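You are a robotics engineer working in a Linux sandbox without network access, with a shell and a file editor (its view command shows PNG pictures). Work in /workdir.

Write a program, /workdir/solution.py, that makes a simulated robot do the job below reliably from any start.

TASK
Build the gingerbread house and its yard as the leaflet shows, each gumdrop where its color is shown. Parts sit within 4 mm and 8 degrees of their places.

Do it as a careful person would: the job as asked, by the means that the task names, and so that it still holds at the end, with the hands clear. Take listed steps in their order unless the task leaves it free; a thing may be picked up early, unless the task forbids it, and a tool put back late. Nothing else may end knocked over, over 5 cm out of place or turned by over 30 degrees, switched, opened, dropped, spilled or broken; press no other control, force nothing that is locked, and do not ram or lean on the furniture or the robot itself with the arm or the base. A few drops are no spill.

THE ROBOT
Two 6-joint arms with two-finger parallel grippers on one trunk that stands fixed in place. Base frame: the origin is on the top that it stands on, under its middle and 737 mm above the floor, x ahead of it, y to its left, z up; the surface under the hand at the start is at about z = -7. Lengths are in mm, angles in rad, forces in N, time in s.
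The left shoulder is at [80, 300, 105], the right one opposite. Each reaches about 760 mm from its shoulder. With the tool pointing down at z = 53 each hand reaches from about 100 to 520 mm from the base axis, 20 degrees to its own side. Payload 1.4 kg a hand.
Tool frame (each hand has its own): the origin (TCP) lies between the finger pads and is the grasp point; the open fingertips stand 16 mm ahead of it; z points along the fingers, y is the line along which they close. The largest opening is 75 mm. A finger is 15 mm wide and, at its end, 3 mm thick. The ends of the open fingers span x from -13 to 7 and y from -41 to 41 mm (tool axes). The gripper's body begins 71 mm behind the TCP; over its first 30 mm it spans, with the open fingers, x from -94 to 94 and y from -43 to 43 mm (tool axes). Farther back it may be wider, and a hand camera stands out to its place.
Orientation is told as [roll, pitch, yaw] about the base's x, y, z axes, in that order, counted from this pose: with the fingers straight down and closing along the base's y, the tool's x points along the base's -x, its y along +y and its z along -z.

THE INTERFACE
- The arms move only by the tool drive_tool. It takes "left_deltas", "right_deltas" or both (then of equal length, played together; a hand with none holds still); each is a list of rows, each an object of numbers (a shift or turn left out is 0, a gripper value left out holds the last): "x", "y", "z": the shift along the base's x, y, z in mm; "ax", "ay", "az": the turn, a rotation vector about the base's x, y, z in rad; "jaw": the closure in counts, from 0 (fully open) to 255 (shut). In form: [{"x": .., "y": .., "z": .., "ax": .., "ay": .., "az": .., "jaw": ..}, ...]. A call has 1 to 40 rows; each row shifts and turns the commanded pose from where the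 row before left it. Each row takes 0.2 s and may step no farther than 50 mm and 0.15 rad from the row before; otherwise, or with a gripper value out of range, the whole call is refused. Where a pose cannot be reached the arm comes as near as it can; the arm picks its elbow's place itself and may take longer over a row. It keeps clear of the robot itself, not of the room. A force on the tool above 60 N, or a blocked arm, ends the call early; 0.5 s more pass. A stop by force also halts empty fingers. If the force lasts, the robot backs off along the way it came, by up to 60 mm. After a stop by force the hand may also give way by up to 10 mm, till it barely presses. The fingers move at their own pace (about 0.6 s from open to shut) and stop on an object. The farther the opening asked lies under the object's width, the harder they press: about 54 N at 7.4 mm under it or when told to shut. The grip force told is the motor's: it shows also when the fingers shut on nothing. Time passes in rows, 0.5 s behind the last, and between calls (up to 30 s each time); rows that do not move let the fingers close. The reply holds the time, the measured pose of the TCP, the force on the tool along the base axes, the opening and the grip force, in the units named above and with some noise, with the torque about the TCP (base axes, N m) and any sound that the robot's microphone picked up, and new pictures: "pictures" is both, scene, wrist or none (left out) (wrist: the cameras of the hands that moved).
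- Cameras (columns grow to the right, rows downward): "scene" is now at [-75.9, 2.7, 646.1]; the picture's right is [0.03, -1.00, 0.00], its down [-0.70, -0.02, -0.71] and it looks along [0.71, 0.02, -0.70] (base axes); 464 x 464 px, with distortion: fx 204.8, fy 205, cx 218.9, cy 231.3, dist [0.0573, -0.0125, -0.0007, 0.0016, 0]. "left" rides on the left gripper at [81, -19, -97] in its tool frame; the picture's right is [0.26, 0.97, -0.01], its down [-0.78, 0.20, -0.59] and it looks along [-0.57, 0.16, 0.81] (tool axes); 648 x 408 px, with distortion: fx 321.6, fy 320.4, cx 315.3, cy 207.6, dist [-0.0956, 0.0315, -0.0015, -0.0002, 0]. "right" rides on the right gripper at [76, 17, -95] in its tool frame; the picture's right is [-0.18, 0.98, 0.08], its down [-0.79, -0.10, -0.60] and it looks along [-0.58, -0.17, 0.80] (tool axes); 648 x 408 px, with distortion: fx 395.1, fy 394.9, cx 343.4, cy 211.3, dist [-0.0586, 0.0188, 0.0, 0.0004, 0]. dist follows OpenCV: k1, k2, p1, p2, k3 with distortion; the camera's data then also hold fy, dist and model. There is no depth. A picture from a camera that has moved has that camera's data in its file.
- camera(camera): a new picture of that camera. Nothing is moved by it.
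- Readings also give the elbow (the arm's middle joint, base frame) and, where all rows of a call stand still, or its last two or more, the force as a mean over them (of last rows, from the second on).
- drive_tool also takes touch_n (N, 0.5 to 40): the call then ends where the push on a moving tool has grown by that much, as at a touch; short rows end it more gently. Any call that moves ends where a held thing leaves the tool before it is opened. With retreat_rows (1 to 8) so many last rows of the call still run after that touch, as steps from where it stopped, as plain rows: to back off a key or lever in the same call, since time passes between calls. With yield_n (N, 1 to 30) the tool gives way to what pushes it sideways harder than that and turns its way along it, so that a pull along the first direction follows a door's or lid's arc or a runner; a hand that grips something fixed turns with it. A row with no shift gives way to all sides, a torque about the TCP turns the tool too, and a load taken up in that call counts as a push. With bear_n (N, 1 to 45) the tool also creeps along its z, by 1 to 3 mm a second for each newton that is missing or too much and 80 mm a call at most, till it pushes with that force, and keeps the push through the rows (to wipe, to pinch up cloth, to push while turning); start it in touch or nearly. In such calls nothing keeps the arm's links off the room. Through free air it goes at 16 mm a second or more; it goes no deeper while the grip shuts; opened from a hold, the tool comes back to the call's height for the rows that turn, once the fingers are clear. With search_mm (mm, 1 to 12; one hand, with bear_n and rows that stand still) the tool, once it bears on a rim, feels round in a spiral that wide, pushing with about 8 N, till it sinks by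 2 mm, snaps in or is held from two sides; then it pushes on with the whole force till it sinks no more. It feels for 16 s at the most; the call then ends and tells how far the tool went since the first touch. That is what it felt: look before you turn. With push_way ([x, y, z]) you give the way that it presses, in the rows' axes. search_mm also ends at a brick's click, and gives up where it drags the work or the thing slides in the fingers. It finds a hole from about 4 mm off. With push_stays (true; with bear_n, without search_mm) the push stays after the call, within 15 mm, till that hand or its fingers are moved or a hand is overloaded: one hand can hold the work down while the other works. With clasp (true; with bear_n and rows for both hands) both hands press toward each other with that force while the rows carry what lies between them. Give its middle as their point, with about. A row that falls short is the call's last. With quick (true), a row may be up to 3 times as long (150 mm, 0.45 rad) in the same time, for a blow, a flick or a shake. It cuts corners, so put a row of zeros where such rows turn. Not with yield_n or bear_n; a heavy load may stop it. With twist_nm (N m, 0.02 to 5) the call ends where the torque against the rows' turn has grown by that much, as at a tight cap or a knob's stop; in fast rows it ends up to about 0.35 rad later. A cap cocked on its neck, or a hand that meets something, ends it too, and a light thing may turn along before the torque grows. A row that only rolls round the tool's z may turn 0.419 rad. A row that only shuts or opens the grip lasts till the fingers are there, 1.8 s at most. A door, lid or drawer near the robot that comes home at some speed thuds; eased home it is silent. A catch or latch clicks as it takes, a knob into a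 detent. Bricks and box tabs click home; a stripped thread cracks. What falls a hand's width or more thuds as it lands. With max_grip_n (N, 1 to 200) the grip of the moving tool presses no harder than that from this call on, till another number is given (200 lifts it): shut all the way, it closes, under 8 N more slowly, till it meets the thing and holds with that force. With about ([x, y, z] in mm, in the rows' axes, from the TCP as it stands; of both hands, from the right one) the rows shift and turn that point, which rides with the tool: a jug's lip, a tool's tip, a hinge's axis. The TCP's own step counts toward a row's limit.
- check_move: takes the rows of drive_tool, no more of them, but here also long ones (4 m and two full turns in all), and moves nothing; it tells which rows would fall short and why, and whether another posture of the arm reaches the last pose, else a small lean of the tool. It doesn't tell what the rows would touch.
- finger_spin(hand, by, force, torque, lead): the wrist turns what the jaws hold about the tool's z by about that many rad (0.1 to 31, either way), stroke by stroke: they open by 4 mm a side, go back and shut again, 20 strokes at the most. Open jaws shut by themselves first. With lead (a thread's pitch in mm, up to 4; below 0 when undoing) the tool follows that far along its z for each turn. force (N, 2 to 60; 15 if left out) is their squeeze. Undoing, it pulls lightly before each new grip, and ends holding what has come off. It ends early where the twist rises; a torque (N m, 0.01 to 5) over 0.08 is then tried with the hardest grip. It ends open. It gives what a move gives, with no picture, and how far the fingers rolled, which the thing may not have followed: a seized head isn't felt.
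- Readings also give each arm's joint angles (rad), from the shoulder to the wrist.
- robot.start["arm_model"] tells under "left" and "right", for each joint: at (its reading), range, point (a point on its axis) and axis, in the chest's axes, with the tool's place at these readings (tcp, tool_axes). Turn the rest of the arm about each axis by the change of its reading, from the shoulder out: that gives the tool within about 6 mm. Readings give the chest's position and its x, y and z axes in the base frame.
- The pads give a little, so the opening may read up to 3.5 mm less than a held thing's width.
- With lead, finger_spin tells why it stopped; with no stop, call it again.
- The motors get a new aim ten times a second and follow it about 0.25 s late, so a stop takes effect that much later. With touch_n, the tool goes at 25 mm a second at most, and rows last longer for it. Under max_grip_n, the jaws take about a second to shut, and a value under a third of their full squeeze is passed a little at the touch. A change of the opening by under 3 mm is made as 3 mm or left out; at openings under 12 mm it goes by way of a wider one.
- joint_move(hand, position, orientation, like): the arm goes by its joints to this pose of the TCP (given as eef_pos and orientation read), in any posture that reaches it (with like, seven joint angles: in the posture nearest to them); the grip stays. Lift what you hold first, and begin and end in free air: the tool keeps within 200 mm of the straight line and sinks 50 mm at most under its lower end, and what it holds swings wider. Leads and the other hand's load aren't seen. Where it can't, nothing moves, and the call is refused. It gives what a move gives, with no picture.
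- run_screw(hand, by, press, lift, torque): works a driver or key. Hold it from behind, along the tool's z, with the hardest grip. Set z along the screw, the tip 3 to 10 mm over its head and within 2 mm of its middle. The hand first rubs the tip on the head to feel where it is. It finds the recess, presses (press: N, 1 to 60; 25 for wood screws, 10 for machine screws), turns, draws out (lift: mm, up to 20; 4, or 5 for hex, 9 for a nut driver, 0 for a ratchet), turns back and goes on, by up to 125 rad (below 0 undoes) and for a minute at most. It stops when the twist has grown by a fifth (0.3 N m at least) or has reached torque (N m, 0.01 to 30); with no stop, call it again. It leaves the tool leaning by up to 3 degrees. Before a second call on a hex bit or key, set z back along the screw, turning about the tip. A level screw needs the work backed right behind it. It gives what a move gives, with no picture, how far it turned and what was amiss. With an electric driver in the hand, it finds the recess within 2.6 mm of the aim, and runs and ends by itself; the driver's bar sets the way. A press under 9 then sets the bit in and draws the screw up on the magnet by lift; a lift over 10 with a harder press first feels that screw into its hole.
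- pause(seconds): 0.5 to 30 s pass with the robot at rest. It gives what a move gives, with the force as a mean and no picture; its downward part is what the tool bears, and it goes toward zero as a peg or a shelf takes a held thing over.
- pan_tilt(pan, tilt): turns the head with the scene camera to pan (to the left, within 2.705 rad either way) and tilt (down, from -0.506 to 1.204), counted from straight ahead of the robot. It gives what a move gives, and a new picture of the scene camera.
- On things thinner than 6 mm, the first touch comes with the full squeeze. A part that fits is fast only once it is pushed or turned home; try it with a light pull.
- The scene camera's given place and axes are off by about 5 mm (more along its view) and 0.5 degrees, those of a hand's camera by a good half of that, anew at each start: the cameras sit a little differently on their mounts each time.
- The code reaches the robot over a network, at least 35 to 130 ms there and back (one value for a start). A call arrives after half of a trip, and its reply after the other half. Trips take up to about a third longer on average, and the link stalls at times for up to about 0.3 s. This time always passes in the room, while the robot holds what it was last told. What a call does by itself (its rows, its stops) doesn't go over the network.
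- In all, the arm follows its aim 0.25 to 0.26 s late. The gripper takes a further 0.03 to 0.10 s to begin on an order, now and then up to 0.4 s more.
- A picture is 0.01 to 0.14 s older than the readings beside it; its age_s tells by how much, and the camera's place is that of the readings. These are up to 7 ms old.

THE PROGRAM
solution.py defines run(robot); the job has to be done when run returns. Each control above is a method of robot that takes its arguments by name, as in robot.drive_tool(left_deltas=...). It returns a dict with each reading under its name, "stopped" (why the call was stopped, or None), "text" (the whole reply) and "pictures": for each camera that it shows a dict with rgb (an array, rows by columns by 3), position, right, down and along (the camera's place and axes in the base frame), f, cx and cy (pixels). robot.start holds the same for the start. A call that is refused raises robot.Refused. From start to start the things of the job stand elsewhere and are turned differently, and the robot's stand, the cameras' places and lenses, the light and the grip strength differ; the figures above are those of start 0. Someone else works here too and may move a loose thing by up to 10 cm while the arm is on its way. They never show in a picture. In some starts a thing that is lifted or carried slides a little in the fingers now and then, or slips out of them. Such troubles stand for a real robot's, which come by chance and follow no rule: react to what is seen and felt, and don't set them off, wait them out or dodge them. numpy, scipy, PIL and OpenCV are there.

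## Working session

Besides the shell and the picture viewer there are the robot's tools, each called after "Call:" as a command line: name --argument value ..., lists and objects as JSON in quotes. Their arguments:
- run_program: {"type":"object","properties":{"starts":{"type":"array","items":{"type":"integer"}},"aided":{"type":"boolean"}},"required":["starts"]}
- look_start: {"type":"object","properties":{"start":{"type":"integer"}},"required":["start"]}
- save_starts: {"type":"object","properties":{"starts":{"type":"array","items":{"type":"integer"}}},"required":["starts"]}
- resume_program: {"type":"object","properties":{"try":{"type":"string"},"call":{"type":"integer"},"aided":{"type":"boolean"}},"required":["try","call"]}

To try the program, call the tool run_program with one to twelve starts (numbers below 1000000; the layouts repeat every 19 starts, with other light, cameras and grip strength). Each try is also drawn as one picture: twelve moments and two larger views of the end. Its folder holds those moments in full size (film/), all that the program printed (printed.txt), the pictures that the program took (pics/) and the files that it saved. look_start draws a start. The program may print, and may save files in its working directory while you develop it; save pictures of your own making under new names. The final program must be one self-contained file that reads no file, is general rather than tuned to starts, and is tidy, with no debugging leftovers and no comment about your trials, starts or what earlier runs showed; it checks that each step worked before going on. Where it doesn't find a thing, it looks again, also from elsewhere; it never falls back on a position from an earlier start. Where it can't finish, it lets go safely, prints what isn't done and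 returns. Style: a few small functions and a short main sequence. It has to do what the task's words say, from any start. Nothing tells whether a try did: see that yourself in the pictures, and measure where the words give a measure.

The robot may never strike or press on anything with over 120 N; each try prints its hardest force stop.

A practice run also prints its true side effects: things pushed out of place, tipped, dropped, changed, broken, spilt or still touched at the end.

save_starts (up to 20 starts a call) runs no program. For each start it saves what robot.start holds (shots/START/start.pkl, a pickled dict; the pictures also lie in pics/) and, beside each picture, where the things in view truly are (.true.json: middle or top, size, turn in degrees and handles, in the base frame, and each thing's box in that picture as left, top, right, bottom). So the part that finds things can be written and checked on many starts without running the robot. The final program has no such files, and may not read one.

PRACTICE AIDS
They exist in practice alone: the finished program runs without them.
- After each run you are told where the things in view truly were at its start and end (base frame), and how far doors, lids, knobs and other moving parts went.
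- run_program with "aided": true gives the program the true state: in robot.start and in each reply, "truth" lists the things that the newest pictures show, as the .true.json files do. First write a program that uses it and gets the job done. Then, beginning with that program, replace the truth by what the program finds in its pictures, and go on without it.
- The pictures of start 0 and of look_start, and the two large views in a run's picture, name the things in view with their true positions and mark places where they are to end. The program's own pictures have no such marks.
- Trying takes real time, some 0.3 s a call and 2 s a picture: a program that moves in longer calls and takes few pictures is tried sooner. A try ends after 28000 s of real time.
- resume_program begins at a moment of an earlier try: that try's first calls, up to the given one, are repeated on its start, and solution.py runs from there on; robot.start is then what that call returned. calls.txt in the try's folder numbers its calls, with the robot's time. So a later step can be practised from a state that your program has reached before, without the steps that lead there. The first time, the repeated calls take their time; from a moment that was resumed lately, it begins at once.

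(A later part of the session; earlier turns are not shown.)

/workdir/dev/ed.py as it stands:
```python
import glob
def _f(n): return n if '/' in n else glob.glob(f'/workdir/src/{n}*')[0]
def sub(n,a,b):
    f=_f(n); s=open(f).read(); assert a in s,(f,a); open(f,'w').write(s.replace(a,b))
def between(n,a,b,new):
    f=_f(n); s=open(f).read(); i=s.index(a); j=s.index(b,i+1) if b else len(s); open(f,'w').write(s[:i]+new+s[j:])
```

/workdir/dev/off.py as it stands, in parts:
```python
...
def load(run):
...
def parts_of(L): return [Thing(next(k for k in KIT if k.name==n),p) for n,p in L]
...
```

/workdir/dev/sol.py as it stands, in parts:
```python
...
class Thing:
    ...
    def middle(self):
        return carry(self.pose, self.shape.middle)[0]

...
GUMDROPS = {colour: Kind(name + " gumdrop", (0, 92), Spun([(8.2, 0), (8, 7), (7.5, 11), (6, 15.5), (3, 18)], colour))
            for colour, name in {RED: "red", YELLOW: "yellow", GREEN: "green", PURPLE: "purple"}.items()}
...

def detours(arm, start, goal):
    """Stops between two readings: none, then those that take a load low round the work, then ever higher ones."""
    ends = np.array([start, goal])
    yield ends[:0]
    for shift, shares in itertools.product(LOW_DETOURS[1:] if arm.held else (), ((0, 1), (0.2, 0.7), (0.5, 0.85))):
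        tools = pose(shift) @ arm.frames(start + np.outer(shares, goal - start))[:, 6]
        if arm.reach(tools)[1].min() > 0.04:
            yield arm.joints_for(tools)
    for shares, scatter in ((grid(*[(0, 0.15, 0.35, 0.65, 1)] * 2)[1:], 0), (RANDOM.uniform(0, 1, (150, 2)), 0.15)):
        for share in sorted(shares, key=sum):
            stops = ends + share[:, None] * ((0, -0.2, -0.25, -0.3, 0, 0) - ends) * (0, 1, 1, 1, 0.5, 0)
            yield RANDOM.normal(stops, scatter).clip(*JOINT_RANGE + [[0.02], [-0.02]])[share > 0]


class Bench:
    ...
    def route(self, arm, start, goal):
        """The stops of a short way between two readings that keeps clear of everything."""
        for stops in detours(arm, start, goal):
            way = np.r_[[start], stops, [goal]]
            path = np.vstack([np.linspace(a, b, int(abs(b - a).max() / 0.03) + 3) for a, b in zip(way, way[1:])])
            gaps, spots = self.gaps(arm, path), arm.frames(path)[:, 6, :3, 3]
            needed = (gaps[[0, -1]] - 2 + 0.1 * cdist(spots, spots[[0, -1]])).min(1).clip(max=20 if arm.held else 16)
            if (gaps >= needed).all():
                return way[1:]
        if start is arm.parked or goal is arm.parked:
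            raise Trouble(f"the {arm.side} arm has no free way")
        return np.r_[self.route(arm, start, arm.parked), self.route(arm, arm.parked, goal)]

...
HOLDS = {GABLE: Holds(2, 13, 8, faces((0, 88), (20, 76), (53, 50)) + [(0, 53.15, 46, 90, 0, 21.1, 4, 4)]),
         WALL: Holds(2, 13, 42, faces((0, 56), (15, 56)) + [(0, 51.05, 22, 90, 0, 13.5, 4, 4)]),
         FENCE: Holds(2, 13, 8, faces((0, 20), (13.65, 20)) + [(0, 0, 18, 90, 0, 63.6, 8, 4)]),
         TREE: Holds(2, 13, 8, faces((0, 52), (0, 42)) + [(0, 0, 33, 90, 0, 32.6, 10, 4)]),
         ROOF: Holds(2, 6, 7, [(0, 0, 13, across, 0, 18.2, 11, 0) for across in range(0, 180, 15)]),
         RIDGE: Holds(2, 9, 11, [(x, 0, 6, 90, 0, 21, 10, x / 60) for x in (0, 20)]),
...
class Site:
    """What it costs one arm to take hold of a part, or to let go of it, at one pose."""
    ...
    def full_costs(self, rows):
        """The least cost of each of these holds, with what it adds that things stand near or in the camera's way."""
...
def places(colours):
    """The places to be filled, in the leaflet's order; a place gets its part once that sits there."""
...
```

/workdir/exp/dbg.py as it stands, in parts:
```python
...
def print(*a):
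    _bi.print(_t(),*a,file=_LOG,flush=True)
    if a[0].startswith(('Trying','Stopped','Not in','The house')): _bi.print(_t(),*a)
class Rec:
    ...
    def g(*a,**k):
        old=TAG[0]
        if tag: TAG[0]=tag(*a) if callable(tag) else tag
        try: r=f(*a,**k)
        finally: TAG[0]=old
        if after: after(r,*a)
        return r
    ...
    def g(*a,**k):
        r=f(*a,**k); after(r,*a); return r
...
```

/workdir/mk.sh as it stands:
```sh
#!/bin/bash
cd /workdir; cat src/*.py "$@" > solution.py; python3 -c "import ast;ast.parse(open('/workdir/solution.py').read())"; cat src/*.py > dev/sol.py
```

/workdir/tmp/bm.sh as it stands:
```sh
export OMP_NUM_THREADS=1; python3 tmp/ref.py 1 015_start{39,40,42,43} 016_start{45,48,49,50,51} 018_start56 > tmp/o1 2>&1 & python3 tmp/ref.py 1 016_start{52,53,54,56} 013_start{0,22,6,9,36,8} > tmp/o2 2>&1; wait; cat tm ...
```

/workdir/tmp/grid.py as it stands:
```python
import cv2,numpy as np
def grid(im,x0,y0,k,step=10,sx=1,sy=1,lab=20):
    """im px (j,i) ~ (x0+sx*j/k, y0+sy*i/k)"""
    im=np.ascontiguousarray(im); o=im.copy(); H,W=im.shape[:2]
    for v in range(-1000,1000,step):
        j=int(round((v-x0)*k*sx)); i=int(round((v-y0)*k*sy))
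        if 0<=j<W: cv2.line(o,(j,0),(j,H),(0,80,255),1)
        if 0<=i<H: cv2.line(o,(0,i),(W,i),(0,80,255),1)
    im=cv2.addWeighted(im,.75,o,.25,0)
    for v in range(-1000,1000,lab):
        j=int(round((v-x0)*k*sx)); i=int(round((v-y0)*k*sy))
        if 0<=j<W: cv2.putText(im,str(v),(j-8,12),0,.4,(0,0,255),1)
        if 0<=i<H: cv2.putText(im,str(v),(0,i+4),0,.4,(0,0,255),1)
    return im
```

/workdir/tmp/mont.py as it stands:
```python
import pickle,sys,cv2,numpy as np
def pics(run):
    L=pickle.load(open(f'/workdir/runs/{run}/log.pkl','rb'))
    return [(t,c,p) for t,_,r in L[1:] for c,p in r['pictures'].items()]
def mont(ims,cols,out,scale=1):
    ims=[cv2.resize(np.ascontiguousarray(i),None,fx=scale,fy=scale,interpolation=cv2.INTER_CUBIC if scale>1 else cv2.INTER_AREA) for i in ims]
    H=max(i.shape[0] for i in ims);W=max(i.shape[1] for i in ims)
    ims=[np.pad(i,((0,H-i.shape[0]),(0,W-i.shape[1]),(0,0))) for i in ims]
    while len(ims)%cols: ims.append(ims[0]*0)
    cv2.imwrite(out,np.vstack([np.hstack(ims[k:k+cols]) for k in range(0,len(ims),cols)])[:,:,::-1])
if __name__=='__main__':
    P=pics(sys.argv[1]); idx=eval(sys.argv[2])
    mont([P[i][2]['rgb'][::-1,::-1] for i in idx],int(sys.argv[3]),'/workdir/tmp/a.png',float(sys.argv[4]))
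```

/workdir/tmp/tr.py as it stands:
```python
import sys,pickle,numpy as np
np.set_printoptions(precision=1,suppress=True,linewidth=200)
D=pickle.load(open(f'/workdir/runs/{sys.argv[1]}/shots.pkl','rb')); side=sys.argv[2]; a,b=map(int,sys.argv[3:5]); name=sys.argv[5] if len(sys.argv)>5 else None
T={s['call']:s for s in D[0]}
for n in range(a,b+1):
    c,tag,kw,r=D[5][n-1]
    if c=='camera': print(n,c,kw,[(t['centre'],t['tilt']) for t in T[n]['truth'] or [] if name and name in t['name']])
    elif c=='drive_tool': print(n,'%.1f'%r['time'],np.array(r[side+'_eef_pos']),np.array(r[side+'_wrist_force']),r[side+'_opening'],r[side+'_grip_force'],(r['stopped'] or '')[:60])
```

```bash
cd /workdir && PYTHONPATH=dev python3 - <<'E'
from ed import *
sub('60','def detours(arm','def stopovers(arm'); sub('60','in detours(arm','in stopovers(arm')
E
./mk.sh exp/dbg.py; cat tmp/ref.py; timeout 560 bash tmp/bm.sh
```

```text
# reference poses for a run, seeded by truth
import sys,time,os; sys.path.insert(0,'dev')
from off import *
def reference(run,B,S,vs):
    f=f'/workdir/runs/{run}/ref.pkl'
    if not os.path.exists(f):
        T=truethings(B,S); A=[];D=[]
        for t in T:
            if t.shape in (WALL,GABLE,*GUMDROPS.values()):
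                x=Search(t.shape,vs,[]).within(t.middle-30,t.middle+30)
                if x.sure and norm(x.middle-t.middle)<20: A.append(t.middle); D.append(x.middle-t.middle)
        A=np.array(A);D=np.array(D); M=np.c_[np.ones(len(A)),A[:,1]]; w=np.ones(len(A))
        for _ in range(8):
            c=np.linalg.lstsq(M*w[:,None],D*w[:,None],rcond=None)[0]; w=1/(1+norm(M@c-D,axis=1))
        for t in T: t.pose=pose((c[0]+c[1]*t.middle[1])*(1,1,0))@t.pose
        for t in T:
            o=[x for x in T if x is not t]; s=Search(t.shape,vs,o); t.pose=s.judge(s.judge(t.pose,RESTING).pose,RESTING).pose
        pickle.dump([(nameof(t),t.pose) for t in T],open(f,'wb'))
    return [Thing(NAMES[n],p) for n,p in pickle.load(open(f,'rb'))]
def off(a,b):
    return abs(b.shape.distance(carry(inv(b.pose)@a.pose,a.shape.skin[:200,:3]))).max()
if __name__=='__main__':
  N=int(sys.argv[1])
  for run in sys.argv[2:]:
    B,S,V=load(run); vs=allviews(B,S,V,'survey')[:int(os.environ.get('NV',99))]; T=reference(run,B,S,vs); t0=time.time(); bad=[]; n=0
    for rep in range(N):
        found=[]
        for sh in KIT:
            left=[x for x in T if x.shape is sh and x not in found]
            if not left: continue
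            t=Search(sh,vs,found).within(*AREA); tt=min(left,key=lambda x:norm(x.middle-t.middle)); found.append(tt); n+=1
            e=max(off(t,tt)-2,norm(t.middle-tt.middle))
            if e>4 or not t.sure: bad.append(f"{'FALSE ' if t.sure else ''}{sh.name} e{e:.0f} q{t.fit.quality:.2f} m{t.match:.2f}")
    print(run,f'{(time.time()-t0)/n:.2f}s {len(bad)}/{n}','; '.join(sorted(bad)))
start39 0.70s 0/17 
start40 0.44s 2/17 FALSE tree e642 q0.35 m0.57; fence e706 q0.21 m0.55
start42 0.72s 0/17 
start43 0.46s 1/17 FALSE ridge e12 q0.48 m0.55
start45 0.42s 0/17 
start48 0.41s 0/17 
start49 0.42s 1/17 green gumdrop e4 q0.44 m-0.05
start50 0.38s 0/17 
start51 0.41s 1/17 FALSE ridge e7 q0.50 m0.44
start56 0.69s 0/17 
start52 0.41s 1/17 FALSE wall e5 q0.38 m0.31
start53 0.41s 3/17 FALSE ridge e5 q0.59 m0.46; FALSE yellow gumdrop e5 q0.64 m0.60; tree e202 q0.31 m0.28
start54 0.45s 1/17 FALSE pumpkin e14 q0.42 m0.48
start56 0.39s 0/17 
start0 0.42s 1/17 tree e363 q0.16 m0.00
start22 0.46s 1/17 FALSE ridge e5 q0.59 m0.55
start6 0.47s 1/17 FALSE ridge e8 q0.61 m0.49
start9 0.46s 2/17 tree e152 q0.37 m-0.08; wall e9 q0.39 m0.07
start36 0.43s 4/17 FALSE wall e5 q0.54 m0.35; FALSE yellow gumdrop e5 q0.51 m0.70; roof e517 q0.19 m0.41; wall e334 q0.21 m0.00
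start8 0.45s 2/17 FALSE pumpkin e8 q0.55 m0.39; gable e12 q0.31 m0.41
```

```bash
cd /workdir && sed -i 's/m{t.match:.2f}")$/m{t.match:.2f}"+(f" at{t.middle.round()}" if e>30 else ""))/; s/if e>4 or not t.sure/if e>15 or not t.sure/' tmp/ref.py; export OMP_NUM_THREADS=1; (python3 tmp/ref.py 3 015_start40 016_start53 > tmp/o1 &  python3 tmp/ref.py 3 013_start{0,9,36} > tmp/o2; wait); cat tmp/o1 tmp/o2
```

```text
015_start40 0.43s 2/51 fence e712 q0.20 m0.55 at[ -95. -305.   -5.]; fence e713 q0.23 m0.50 at[-101. -304.    1.]
016_start53 0.41s 1/51 chimney e486 q0.20 m0.52 at[110. 314.  12.]
013_start0 0.45s 2/51 tree e110 q0.33 m0.15 at[ 48. 266.  37.]; tree e355 q0.36 m0.00 at[241. 102.  14.]
013_start9 0.44s 0/51 
013_start36 0.50s 5/51 chimney e431 q0.10 m0.44 at[ 190. -603.   -5.]; roof e517 q0.19 m0.42 at[164. 222.   3.]; roof e517 q0.19 m0.42 at[164. 222.   3.]; roof e518 q0.19 m0.42 at[164. 223.   4.]; tree e624 q0.25 m-0.01 at[  19. -257.   -5.]
```

Call:
run_program --starts '[53,0,9,45]' --aided true

```text
start 53: the program ran to its end; ended at 1904 s after 769 calls; force stops 0; side effects: ginger fence0 was dropped, not set down; picture: runs/032_start53/film.png
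truly, at the start (base frame, mm): gingerbread gable middle [342.0, 237.0, 60.0], turned 92.0 degrees; gingerbread wall middle [226.0, 221.0, 38.0], turned 91.0 degrees; gingerbread fence middle [382.0, 339.0, 22.0], turned 84.0 degrees; gingerbread roof middle [248.0, -241.0, 24.0], turned 79.0 degrees; gingerbread gable middle [405.0, 231.0, 60.0], turned 86.0 degrees; gingerbread wall middle [293.0, 221.0, 38.0], turned 91.0 degrees; gingerbread fence middle [406.0, 359.0, 22.0], turned 84.0 degrees; gingerbread tree middle [307.0, 354.0, 41.0], turned 82.0 degrees; gingerbread roof middle [337.0, -231.0, 24.0], turned 90.0 degrees; chocolate ridge middle [414.0, -243.0, 19.0], turned 100.0 degrees; wafer chimney middle [459.0, -180.0, 27.0], turned -161.0 degrees; green gumdrop middle [176.0, -255.0, 15.0], turned -75.0 degrees; purple gumdrop middle [364.0, -453.0, 4.0], turned 156.0 degrees; marzipan pumpkin middle [435.0, -401.0, 19.0], turned 143.0 degrees; pastry work board middle [324.0, -11.0, 7.0], turned -89.0 degrees; iced cake board middle [290.0, -11.0, 14.0], turned -89.0 degrees
truly, at the end (base frame, mm): gingerbread gable middle [279.0, -11.0, 68.0], turned 91.0 degrees; gingerbread wall middle [320.0, 28.0, 46.0], turned -180.0 degrees; gingerbread fence middle [147.0, 128.0, 6.0], turned -34.0 degrees; gingerbread tree middle [210.0, 371.0, 41.0], turned 93.0 degrees; gingerbread roof middle [321.0, -50.0, 97.0], turned 1.0 degrees; gingerbread gable middle [360.0, -10.0, 68.0], turned 91.0 degrees; gingerbread wall middle [321.0, -50.0, 46.0], turned -180.0 degrees; gingerbread fence middle [406.0, 359.0, 22.0], turned 84.0 degrees; gingerbread tree middle [307.0, 354.0, 41.0], turned 82.0 degrees; gingerbread roof middle [322.0, 28.0, 97.0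], turned -179.0 degrees; chocolate ridge middle [320.0, -10.0, 115.0], turned -179.0 degrees; wafer chimney middle [321.0, -11.0, 129.0], turned -134.0 degrees; red gumdrop middle [260.0, -456.0, 2.0], turned 2.0 degrees; green gumdrop middle [176.0, -255.0, 15.0], turned -75.0 degrees; purple gumdrop middle [364.0, -453.0, 4.0], turned 156.0 degrees; marzipan pumpkin middle [435.0, -401.0, 19.0], turned 143.0 degrees
[494] Trying again: no hand can take the fence to its place.
[514] Trying again: no hand can take the fence to its place.
[534] Trying again: no hand can take the fence to its place.
[568] Trying again: no hand can take the fence to its place.
[587] Trying again: no hand can take the fence to its place.
[606] Trying again: no hand can take the fence to its place.
[626] Trying again: no hand can take the fence to its place.
[660] Trying again: no hand can take the fence to its place.
[679] Trying again: no hand can take the fence to its place.
[698] Trying again: no hand can take the fence to its place.
[717] Trying again: no hand can take the fence to its place.
[756] Trying again: no hand can take the fence to its place.
[768] Stopped: the fence doesn't get to its place.
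[769] Not in place: fence, fence, tree, tree, pumpkin, red gumdrop, green gumdrop, yellow gumdrop, purple gumdrop.

start 0: the program ran to its end; ended at 1854 s after 943 calls; force stops 0; side effects: none; picture: runs/032_start0/film.png
truly, at the start (base frame, mm): gingerbread gable middle [415.0, 282.0, 55.0], turned 89.0 degrees; gingerbread wall middle [293.0, 291.0, 34.0], turned 81.0 degrees; gingerbread fence middle [472.0, 393.0, 18.0], turned 87.0 degrees; gingerbread tree middle [348.0, 405.0, 37.0], turned 93.0 degrees; gingerbread roof middle [254.0, -152.0, 21.0], turned 83.0 degrees; gingerbread gable middle [485.0, 268.0, 55.0], turned 80.0 degrees; gingerbread wall middle [352.0, 299.0, 34.0], turned 92.0 degrees; gingerbread fence middle [532.0, 385.0, 18.0], turned 75.0 degrees; gingerbread tree middle [385.0, 405.0, 37.0], turned 83.0 degrees; gingerbread roof middle [330.0, -168.0, 21.0], turned -104.0 degrees; chocolate ridge middle [425.0, -184.0, 16.0], turned 79.0 degrees; wafer chimney middle [287.0, -250.0, 24.0], turned -72.0 degrees; red gumdrop middle [501.0, -281.0, 1.0], turned -177.0 degrees; green gumdrop middle [357.0, -304.0, 12.0], turned 151.0 degrees; yellow gumdrop middle [287.0, -362.0, 0.0], turned -25.0 degrees; purple gumdrop middle [383.0, -176.0, 12.0], turned 52.0 degrees
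truly, at the end (base frame, mm): gingerbread gable middle [327.0, 58.0, 62.0], turned 83.0 degrees; gingerbread wall middle [361.0, 16.0, 42.0], turned -7.0 degrees; gingerbread fence middle [264.0, 142.0, 26.0], turned 83.0 degrees; gingerbread tree middle [355.0, -42.0, 44.0], turned -97.0 degrees; gingerbread roof middle [362.0, 16.0, 90.0], turned -7.0 degrees; gingerbread gable middle [405.0, 48.0, 62.0], turned -97.0 degrees; gingerbread wall middle [370.0, 90.0, 42.0], turned 173.0 degrees; gingerbread fence middle [246.0, -9.0, 26.0], turned 83.0 degrees; gingerbread tree middle [377.0, 149.0, 44.0], turned -97.0 degrees; gingerbread roof middle [371.0, 90.0, 90.0], turned -7.0 degrees; chocolate ridge middle [367.0, 53.0, 108.0], turned -7.0 degrees; wafer chimney middle [366.0, 54.0, 121.0], turned -2.0 degrees; red gumdrop middle [295.0, 80.0, 20.0], turned 118.0 degrees; green gumdrop middle [291.0, 44.0, 20.0], turned 41.0 degrees; yellow gumdrop middle [260.0, 85.0, 20.0], turned 141.0 degrees; purple gumdrop middle [256.0, 48.0, 20.0], turned -77.0 degrees
[943] The house and its yard are built.

start 9: the program ran to its end; ended at 1282 s after 412 calls; force stops 0; side effects: none; picture: runs/032_start9/film.png
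truly, at the start (base frame, mm): gingerbread gable middle [450.0, 278.0, 60.0], turned 84.0 degrees; gingerbread wall middle [329.0, 284.0, 39.0], turned 83.0 degrees; gingerbread fence middle [484.0, 406.0, 22.0], turned 99.0 degrees; gingerbread tree middle [354.0, 423.0, 42.0], turned 70.0 degrees; gingerbread roof middle [275.0, -144.0, 25.0], turned 89.0 degrees; gingerbread gable middle [516.0, 271.0, 60.0], turned 84.0 degrees; gingerbread wall middle [363.0, 290.0, 39.0], turned 85.0 degrees; gingerbread fence middle [531.0, 403.0, 22.0], turned 84.0 degrees; gingerbread tree middle [397.0, 409.0, 42.0], turned 80.0 degrees; gingerbread roof middle [360.0, -151.0, 25.0], turned 73.0 degrees; chocolate ridge middle [446.0, -163.0, 20.0], turned -124.0 degrees; wafer chimney middle [365.0, -251.0, 28.0], turned 99.0 degrees; red gumdrop middle [515.0, -151.0, 16.0], turned -157.0 degrees; green gumdrop middle [193.0, -86.0, 3.0], turned -100.0 degrees; yellow gumdrop middle [427.0, -353.0, 16.0], turned 66.0 degrees; purple gumdrop middle [484.0, -273.0, 16.0], turned -121.0 degrees
truly, at the end (base frame, mm): gingerbread gable middle [422.0, 51.0, 68.0], turned -96.0 degrees; gingerbread wall middle [329.0, 284.0, 39.0], turned 83.0 degrees; gingerbread fence middle [484.0, 406.0, 22.0], turned 99.0 degrees; gingerbread tree middle [354.0, 423.0, 42.0], turned 70.0 degrees; gingerbread roof middle [275.0, -144.0, 25.0], turned 89.0 degrees; gingerbread gable middle [516.0, 271.0, 60.0], turned 84.0 degrees; gingerbread wall middle [363.0, 290.0, 39.0], turned 85.0 degrees; gingerbread fence middle [531.0, 403.0, 22.0], turned 84.0 degrees; gingerbread tree middle [397.0, 409.0, 42.0], turned 80.0 degrees; gingerbread roof middle [360.0, -151.0, 25.0],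 turned 73.0 degrees; chocolate ridge middle [446.0, -163.0, 20.0], turned -124.0 degrees; wafer chimney middle [365.0, -251.0, 28.0], turned 99.0 degrees; green gumdrop middle [193.0, -86.0, 3.0], turned -100.0 degrees; marzipan pumpkin middle [234.0, -378.0, 9.0], turned -147.0 degrees; iced cake board middle [354.0, 59.0, 15.0], turned -96.0 degrees; pastry work board middle [387.0, 55.0, 8.0], turned -96.0 degrees
[142] Trying again: no hand can take the gable to its place.
[161] Trying again: no hand can take the gable to its place.
[180] Trying again: no hand can take the gable to its place.
[200] Trying again: no hand can take the gable to its place.
[228] Trying again: no hand can take the gable to its place.
[247] Trying again: no hand can take the gable to its place.
[266] Trying again: no hand can take the gable to its place.
[285] Trying again: no hand can take the gable to its place.
[313] Trying again: no hand can take the gable to its place.
[332] Trying again: no hand can take the gable to its place.
[352] Trying again: no hand can take the gable to its place.
[371] Trying again: no hand can take the gable to its place.
[399] Trying again: no hand can take the gable to its place.
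[411] Stopped: the gable doesn't get to its place.
[412] Not in place: gable, wall, wall, roof, roof, ridge, chimney, fence, fence, tree, tree, pumpkin, red gumdrop, green gumdrop, yellow gumdrop, purple gumdrop.

start 45: the program ran to its end; ended at 1688 s after 894 calls; force stops 0; side effects: none; picture: runs/032_start45/film.png
truly, at the start (base frame, mm): gingerbread gable middle [388.0, 158.0, 63.0], turned 85.0 degrees; gingerbread wall middle [285.0, 166.0, 41.0], turned 81.0 degrees; gingerbread fence middle [390.0, 306.0, 25.0], turned 100.0 degrees; gingerbread tree middle [262.0, 339.0, 44.0], turned 87.0 degrees; gingerbread roof middle [254.0, -271.0, 27.0], turned 89.0 degrees; gingerbread gable middle [491.0, 160.0, 63.0], turned 95.0 degrees; gingerbread wall middle [320.0, 169.0, 41.0], turned 90.0 degrees; gingerbread fence middle [459.0, 310.0, 25.0], turned 73.0 degrees; gingerbread tree middle [344.0, 309.0, 44.0], turned 87.0 degrees; gingerbread roof middle [344.0, -294.0, 27.0], turned 91.0 degrees; chocolate ridge middle [431.0, -284.0, 22.0], turned 82.0 degrees; wafer chimney middle [188.0, -329.0, 30.0], turned 130.0 degrees; red gumdrop middle [480.0, -445.0, 18.0], turned -43.0 degrees; yellow gumdrop middle [402.0, -467.0, 18.0], turned -4.0 degrees; purple gumdrop middle [361.0, -379.0, 18.0], turned 143.0 degrees; marzipan pumpkin middle [294.0, -407.0, 22.0], turned 162.0 degrees
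truly, at the end (base frame, mm): gingerbread gable middle [388.0, -67.0, 71.0], turned 87.0 degrees; gingerbread wall middle [348.0, -25.0, 49.0], turned 176.0 degrees; gingerbread fence middle [232.0, 24.0, 33.0], turned -93.0 degrees; gingerbread tree middle [341.0, -165.0, 52.0], turned 87.0 degrees; gingerbread roof middle [349.0, -24.0, 101.0], turned 176.0 degrees; gingerbread gable middle [306.0, -61.0, 71.0], turned 87.0 degrees; gingerbread wall middle [344.0, -103.0, 49.0], turned -3.0 degrees; gingerbread fence middle [223.0, -136.0, 33.0], turned -94.0 degrees; gingerbread tree middle [353.0, 37.0, 52.0], turned -94.0 degrees; gingerbread roof middle [345.0, -104.0, 101.0], turned 176.0 degrees; chocolate ridge middle [347.0, -63.0, 119.0], turned -3.0 degrees; wafer chimney middle [348.0, -62.0, 133.0], turned -122.0 degrees; red gumdrop middle [269.0, -40.0, 26.0], turned -100.0 degrees; green gumdrop middle [267.0, -78.0, 26.0], turned 130.0 degrees; yellow gumdrop middle [232.0, -38.0, 26.0], turned 17.0 degrees; purple gumdrop middle [230.0, -77.0, 26.0], turned 44.0 degrees
[894] The house and its yard are built.
```

```bash
cd /workdir; grep -n "fence" runs/032_start53/log.txt | head -3; awk '/^\[4[0-9][0-9]\]/' runs/032_start53/log.txt | grep -v -E "judge 4|SITS (gable|wall|roof|ridge)" | cut -c1-200 | tail -32; echo; sed -n 1,22p runs/032_start9/log.txt | cut -c1-200
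```

```text
87:[449] INSPECT fence [ 94.  346.8   7.3] moved 1.7 tilt 0 q0.58 m0.64
96:[492] INSPECT fence [-141.   139.5   -8.7] moved 83.5 tilt 85 q0.58 m0.74
97:[494] INSPECT fence [-141.   139.3   -8.5] moved 0.3 tilt 85 q0.59 m0.76
[401]    judge 1 (0.1 -0.1 -0.0 | 0.0 -0.0 -0.0) q0.44 m0.34
[407]    grip True w18.9 18.4/4.5
[414]    held 2 (-1.9 -0.7 2.6 | 0.2 0.1 -0.0) q0.54 m0.15
[417]    held 2 (0.3 0.2 0.1 | -0.2 0.1 -0.0) q0.48 m-0.00
[425]    lower 0.4,0.9,13.1/2 0.8,1.4,12.6/2 W1.7,1.5,12.9/1 1.6,1.3,12.7/1 W1.8,1.6,12.8/1 1.4,1.5,12.5/-0
[431]    held 2 (0.2 -0.0 -0.2 | -0.2 -0.0 -0.0) q0.50 m0.04
[438]    lower 0.0,-0.2,11.4/0 -1.3,0.3,7.5/0 -0.3,-0.8,2.9/0 -0.3,-0.2,1.1/2
[442]    judge 2 (0.4 -0.2 -1.0 | -0.3 0.3 -0.0) q0.38 m0.27
[442]   SITS chimney True [ 0.2 -0.3  0.1] tilt 0.4 yaw 0.1
[445] cake l q0.48 (-0.8 -0.2 -0.0 | 0.0 -0.0 -0.2) trim (-0.6 0.4 -0.2 | 0.6 0.5 -0.1) (-0.9 -1.3 -2.2 | -0.2 0.6 0.2)
[449] INSPECT fence [ 94.  346.8   7.3] moved 1.7 tilt 0 q0.58 m0.64
[449]   PLAN left cost 0.6 to [-88.7  79.    0. ] hold [-0.  -1.5 32. ] tilts 0 0
[453]    judge 1 (-0.4 0.2 -0.0 | -0.0 0.0 -0.1) q0.59 m0.55
[462]    grip True w6.1 4.8/54.2
[470]    held 2 (-0.5 0.2 1.3 | 0.2 -0.0 -0.0) q0.59 m0.68
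[474]    held 2 (0.3 0.0 -0.3 | 0.1 -0.0 -0.0) q0.66 m0.68
[480]    lower -0.5,1.1,6.6/0 -0.4,0.5,6.0/0 W-0.5,-0.3,3.7/-0 -0.4,-0.4,0.3/1 -0.9,-0.4,0.2/2
[484]    judge 2 (0.5 -0.2 -0.5 | -0.7 -0.8 0.5) q0.14 m-0.55
[487] cake l q0.48 (-0.6 0.4 -0.0 | 0.0 -0.0 -0.1) trim (-0.4 0.5 -0.4 | 0.7 0.9 -0.0) (-0.8 -1.5 -1.8 | -0.2 0.6 0.1)
[492] INSPECT fence [-141.   139.5   -8.7] moved 83.5 tilt 85 q0.58 m0.74
[494] INSPECT fence [-141.   139.3   -8.5] moved 0.3 tilt 85 q0.59 m0.76
[494] Trying again: no hand can take the fence to its place.
[497] cake l q0.47 (0.2 -0.5 0.0 | -0.0 -0.0 0.2) trim (-0.1 1.0 0.3 | 0.9 1.0 -0.2) (-0.8 -1.5 -1.8 | -0.2 0.6 0.1)

[85] FOUND 17 pictures 33 gable [139.1 229.4  44.1]
[88] leaflet (3, 5, 4, 6)
[91] cake l q0.63 (0.2 -0.5 0.0 | -0.0 -0.0 0.1) trim (-0.2 1.6 -0.0 | 0.1 0.3 -0.1) (0.1 -0.3 0.5 | -0.1 0.3 0.0)
[95] INSPECT gable [ 71.2 230.7  44.6] moved 1.1 tilt 0 q0.67 m0.57
[95]   PLAN left cost 1.1 to [69.3  0.   0. ] hold [-0.  21.1 81.7] tilts 20 20
[100]    judge 1 (0.6 -0.4 -0.0 | -0.0 -0.0 -0.4) q0.69 m0.47
[106]    grip True w6.0 5.2/9.0
[114]    held 2 (0.4 -1.4 1.3 | -0.0 0.0 -0.0) q0.56 m0.33
[120]    held 2 (0.9 1.2 -1.0 | -0.1 0.0 -0.0) q0.56 m0.26
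[125]    held 2 (0.0 -0.4 0.1 | -0.1 0.0 -0.0) q0.57 m0.44
[131]    lower 0.6,-0.4,9.0/0 -0.2,0.2,6.2/-1 0.3,-0.2,5.6/0 W0.7,0.5,3.5/1 0.6,0.5,0.2/1
[135]    judge 2 (-0.0 -0.7 -0.1 | 0.2 0.1 -0.2) q0.54 m0.28
[135]   SITS gable True [ 0.6 -0.2  0.1] tilt 0.1 yaw -0.3
[138] cake l q0.65 (0.4 -0.0 0.0 | -0.0 -0.0 0.0) trim (0.1 2.0 -1.0 | 0.2 0.9 -0.3) (0.1 -0.2 0.7 | 0.0 0.2 0.0)
[142] INSPECT gable [137.2 229.9  44.5] moved 2.0 tilt 0 q0.62 m0.32
[142] Trying again: no hand can take the gable to its place.
[145] cake l q0.66 (0.4 -0.7 0.0 | -0.0 -0.0 -0.0) trim (0.2 1.4 0.5 | 0.1 1.2 -0.3) (0.1 -0.2 0.7 | 0.0 0.2 0.0)
[154]    judge 4 (-0.0 -0.2 -0.3 | 0.0 -0.0 -0.0) q0.55 m0.36
[154]   SITS gable True [ 0.5 -0.5 -0.2] tilt 0.1 yaw -0.4
[157] cake l q0.65 (0.0 -0.6 0.0 | -0.0 -0.0 0.0) trim (0.5 1.6 0.8 | 0.2 1.4 -0.4) (-0.2 -0.3 0.7 | -0.2 0.2 -0.0)
[161] INSPECT gable [140.1 231.   43.9] moved 3.1 tilt 0 q0.68 m0.51
[161] Trying again: no hand can take the gable to its place.
```

```bash
cd /workdir && python3 tmp/tr.py 032_start53 left 456 484 fence | cut -c1-170; cat tmp/t26.py; ls runs/032_start53 | head; sed -n '462,463p;480,483p' runs/032_start53/calls.txt | cut -c1-400
```

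```text
456 892.3 [382.5 341.2  43. ] [-0.9 -0.5  1.2] 16.6 0.1 
457 893.3 [381.  340.7  38.6] [-0.5 -0.1 -0.4] 16.6 0.0 
458 894.4 [382.9 342.3  40.1] [-0.9  0.   0.2] 16.6 0.0 
459 895.4 [382.9 341.8  40.4] [0.9 0.2 0. ] 16.6 0.1 
460 896.5 [381.7 341.6  39.5] [-0.8 -0.7 -0.5] 16.6 0.0 
461 897.9 [381.7 341.6  39.5] [-1.1 -0.1 -0.1] 16.6 0.0 
462 899.1 [381.9 341.2  39.6] [1.1 0.1 0.4] 4.8 54.2 
463 900.3 [382.3 341.3  51.7] [-0.5  0.7 -0.9] 5.2 12.9 
464 901.8 [382.8 342.1  63.6] [ 0.7  0.6 -0.4] 5.2 12.5 
465 910.8 [240.3 117.9  87.8] [-0.6  0.1 -0.5] 5.2 12.7 
466 917.2 [195.   56.2  71.3] [-0.9  0.6 -0.9] 5.2 13.3 
467 922.3 [195.   56.2  71.3] [-1.1  0.5 -0.2] 5.2 13.4 
469 camera {'camera': 'left'} [([201.0, 70.0, 55.0], 1), ([406.0, 359.0, 22.0], 0)]
470 camera {'camera': 'right'} [([202.0, 70.0, 55.0], 1), ([406.0, 359.0, 22.0], 0)]
471 924.4 [194.   53.2  57. ] [0.3 0.1 0.6] 5.2 13.3 
472 925.5 [194.5  53.9  56. ] [ 0.3 -0.4  0.5] 5.2 13.1 
473 camera {'camera': 'left'} [([202.0, 68.0, 40.0], 1), ([406.0, 359.0, 22.0], 0)]
474 camera {'camera': 'right'} [([202.0, 68.0, 40.0], 1), ([406.0, 359.0, 22.0], 0)]
475 927.2 [194.9  54.5  56.7] [-0.2 -0.5 -0.6] 5.2 13.6 
476 928.4 [194.6  55.6  52.2] [-0.8  0.8  0.3] 5.2 13.3 
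477 929.6 [194.5  54.9  51.6] [-0.7 -0.4  0.3] 5.2 13.2 
478 932.3 [194.8  54.3  49.3] [-0.4 -0.3 -0.2] 5.2 13.1 
479 933.5 [193.9  53.7  45.9] [-0.1 -0.6  1.3] 5.2 13.3 
480 934.6 [194.4  54.2  45.8] [-1.4 -0.3  2. ] 5.2 13.7 
481 935.6 [194.4  53.9  45.4] [0.2 0.5 1.1] 17.2 0.2 
482 937.9 [194.9  54.8  85.5] [-0.9 -0.7  0. ] 17.2 0.1 
483 camera {'camera': 'left'} [([198.0, 68.0, 69.0], 9), ([406.0, 359.0, 22.0], 0)]
484 camera {'camera': 'right'} [([198.0, 68.0, 69.0], 9), ([406.0, 359.0, 22.0], 0)]
import sys; sys.path[:0]=['dev','tmp']
from off import *
show(sys.argv[1],eval(sys.argv[2]),*map(int,sys.argv[3:]))
calls.txt
film
film.png
log.txt
pics
printed.txt
shots.pkl
solution.py
462 899.1 s drive_tool
463 900.3 s drive_tool
480 934.6 s drive_tool
481 935.6 s drive_tool
482 937.9 s drive_tool
483 938.0 s camera
```

```bash
cd /workdir && grep -n "def show" -A14 dev/off.py; OMP_NUM_THREADS=1 python3 tmp/t26.py 032_start53 "[473,474,483,484]" 2 150 2
```

```text
94:def show(run,calls,k=1,r=110,cols=4,name='tmp/a.png'):
95-    B,S,V=load(run); out=[]
96-    for i,s in enumerate(S):
97-        if s['call'] in calls:
98-            v=V(i); v.pose=s['pose']; T=parts_of([s['found']] if 'found' in s else s['parts'])
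99-            if r and 'found' in s:
100-                c=v.pixels(T[0].middle[None])[0]; out.append(cv2.getRectSubPix(draw(v,T,k),(3*r*k,2*r*k),tuple(map(float,c*k))))
101-            else: out.append(cv2.resize(draw(v,T,1),(3*r*k,2*r*k),interpolation=cv2.INTER_AREA) if r else draw(v,T,k))
102-            cv2.putText(out[-1],str(s['call']),(2,12),0,.45,(255,0,0))
103-    out+=[out[0]*0]*(-len(out)%min(cols,len(out)))
104-    cv2.imwrite(name,np.vstack([np.hstack(out[i:i+cols]) for i in range(0,len(out),cols)])[...,::-1])
105-def trueframe(S):
106-    """base -> kit frame, from the true places of the placed gables"""
107-    G=[[t for t in s['truth'] if 'gable' in t['name']] for s in S if s['truth'] and s['tag'].split()[-1] in('roof','ridge','chimney','fence','tree')]
108-    c=np.mean([np.mean([t['centre'] for t in g],0) for g in G if len(g)==2],0)
```

View /workdir/tmp/a.png

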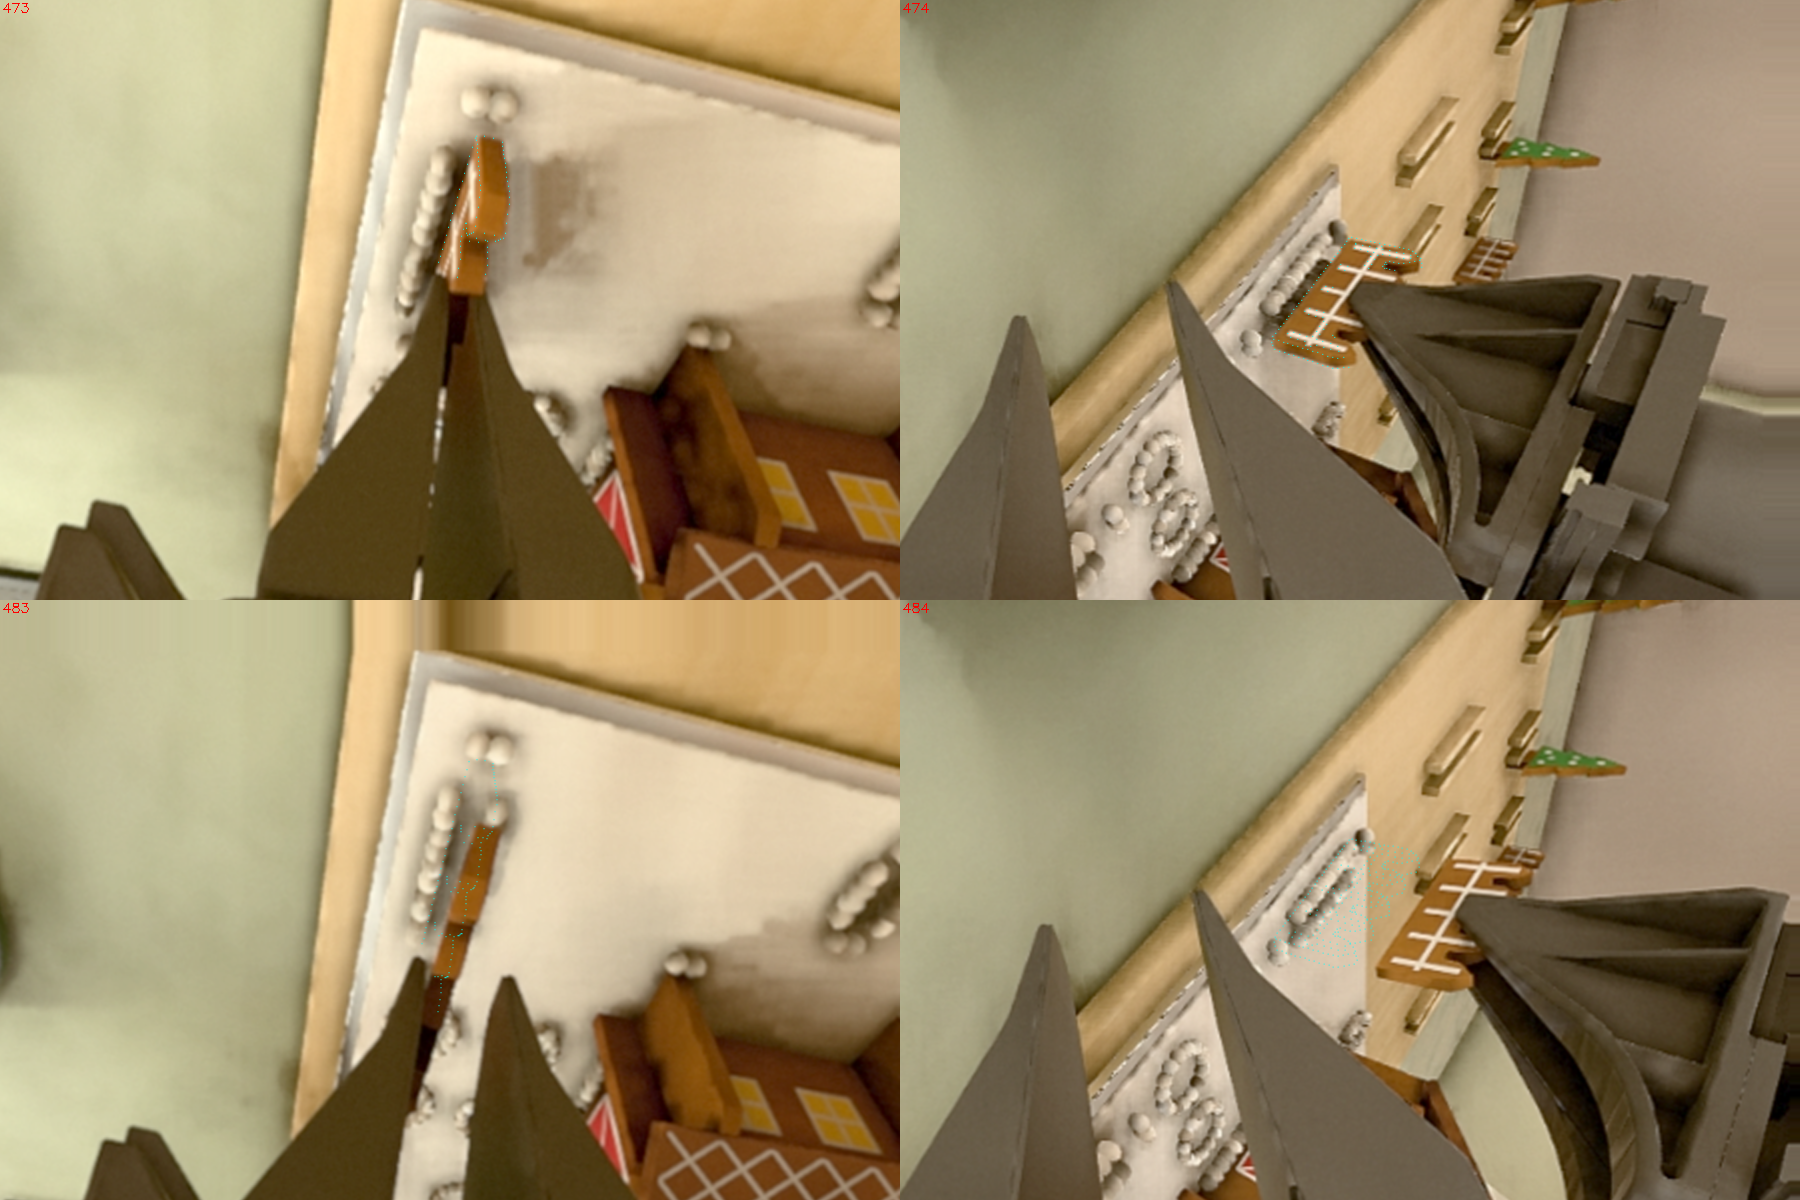

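```bash
cd /workdir && grep -E "grip .*/[3-5][0-9]\." runs/0{28,30,31,32}*/log.txt | cut -c6-70; grep -h -A1 "lower" runs/0{28,30,31,32}*/log.txt | grep "judge 2" | awk '{q=substr($(NF-1),2); m=substr($NF,2); n++; if (q+0.25*m<0.33) print} END{print n}'; cat > tmp/t53.py <<'E'
import sys; sys.path[:0]=['dev','tmp']
from off import *
run,call,name,gi=sys.argv[1],int(sys.argv[2]),sys.argv[3],int(sys.argv[4]); near=np.array(eval(sys.argv[5]))
B,S,V=load(run); B.parts=parts_of([s for s in S if s['call']>=call][0]['parts'])
for a in B.arms: a.joints=a.parked
part=min([p for p in B.parts if name in p.shape.name],key=lambda p:norm(p.middle[:2]-near)); goal=places(GUMDROPS)[gi].goal
print(part.pose, [a.base[:3,3] for a in B.arms]); H=HOLDS[part.shape]
for a in B.arms:
    s,e=Site(B,a,part,part.pose),Site(B,a,part,goal)
    f=np.isfinite(s.costs.min(1)); g=np.isfinite(e.costs.min(1)); print(a.side,'reach',f.sum(),g.sum(),(f&g).sum(),'lifts',s.lift[2,3],e.lift[2,3])
    if f.any(): c=s.full_costs(np.flatnonzero(f)); print('  start',np.isfinite(c).sum(),c.min())
    if (f&g).any(): r=np.flatnonzero(f&g); print('  both',s.full_costs(r).min(),e.full_costs(r).min())
E
export OMP_NUM_THREADS=1; python3 tmp/t53.py 032_start9 144 gable 1 137,230; python3 tmp/t53.py 032_start53 496 fence 8 -141,139
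```

```text
028_start39/log.txt:[93]    grip True w6.2 5.7/8.9 4.8/49.4
028_start39/log.txt:[135]    grip True w6.2 5.4/12.8 4.8/49.9
028_start39/log.txt:[480]    grip True w6.2 5.7/9.6 4.8/49.4
028_start39/log.txt:[557]    grip True w6.2 5.4/12.8 4.8/49.8
028_start45/log.txt:[608]    grip True w6.1 5.3/12.7 4.8/51.6
028_start48/log.txt:[99]    grip True w6.2 5.5/9.9 5.5/11.9 5.2/5
028_start48/log.txt:[535]    grip True w6.2 5.5/9.2 4.8/54.5
030_start43/log.txt:[136]    grip True w5.8 5.3/8.3 4.6/51.2
030_start48/log.txt:[510]    grip True w6.2 5.5/8.8 4.4/54.7
031_start43/log.txt:[140]    grip True w5.9 5.3/8.4 4.6/50.9
031_start53/log.txt:[316]    grip True w18.3 16.6/49.8
031_start53/log.txt:[554]    grip True w6.0 4.8/54.5
031_start53/log.txt:[678]    grip True w6.0 4.8/36.7
032_start53/log.txt:[97]    grip True w6.1 4.8/54.6
032_start53/log.txt:[287]    grip True w18.4 16.6/49.7
032_start53/log.txt:[462]    grip True w6.1 4.8/54.2
[332]    judge 2 (0.5 -1.6 0.4 | -0.9 0.7 -0.2) q0.21 m-0.39
[800]    judge 2 (-0.1 0.1 -0.3 | -0.0 0.1 -0.1) q0.17 m0.49
[1171]    judge 2 (-0.0 -0.3 -0.0 | -0.0 -0.0 0.0) q0.18 m0.17
[1606]    judge 2 (0.1 0.4 0.3 | 0.1 0.1 -0.0) q0.11 m-0.17
[729]    judge 2 (0.5 -0.5 0.1 | -0.1 -0.1 0.1) q0.19 m0.26
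[484]    judge 2 (0.5 -0.2 -0.5 | -0.7 -0.8 0.5) q0.14 m-0.55
252
[[  1.    -0.01  -0.   137.41]
 [  0.01   1.    -0.   230.  ]
 [  0.     0.     1.    -8.85]
 [  0.     0.     0.     1.  ]] [array([-330.97,  208.85,   89.61]), array([-260.98, -391.69,   90.24])]
left reach 108 920 108 lifts 90.0 25.0
  start 0 inf
  both inf 0.9262820100317146
right reach 0 537 0 lifts 90.0 25.0
[[   0.25   -0.8     0.55 -149.45]
 [  -0.06    0.55    0.83  126.53]
 [  -0.97   -0.24    0.09   -9.89]
 [   0.      0.      0.      1.  ]] [array([-214.24,  314.06,   88.93]), array([-234.02, -286.95,   93.69])]
left reach 272 545 110 lifts 25.0 25.0
  start 0 inf
  both inf inf
right reach 126 514 0 lifts 25.0 25.0
  start 0 inf
```

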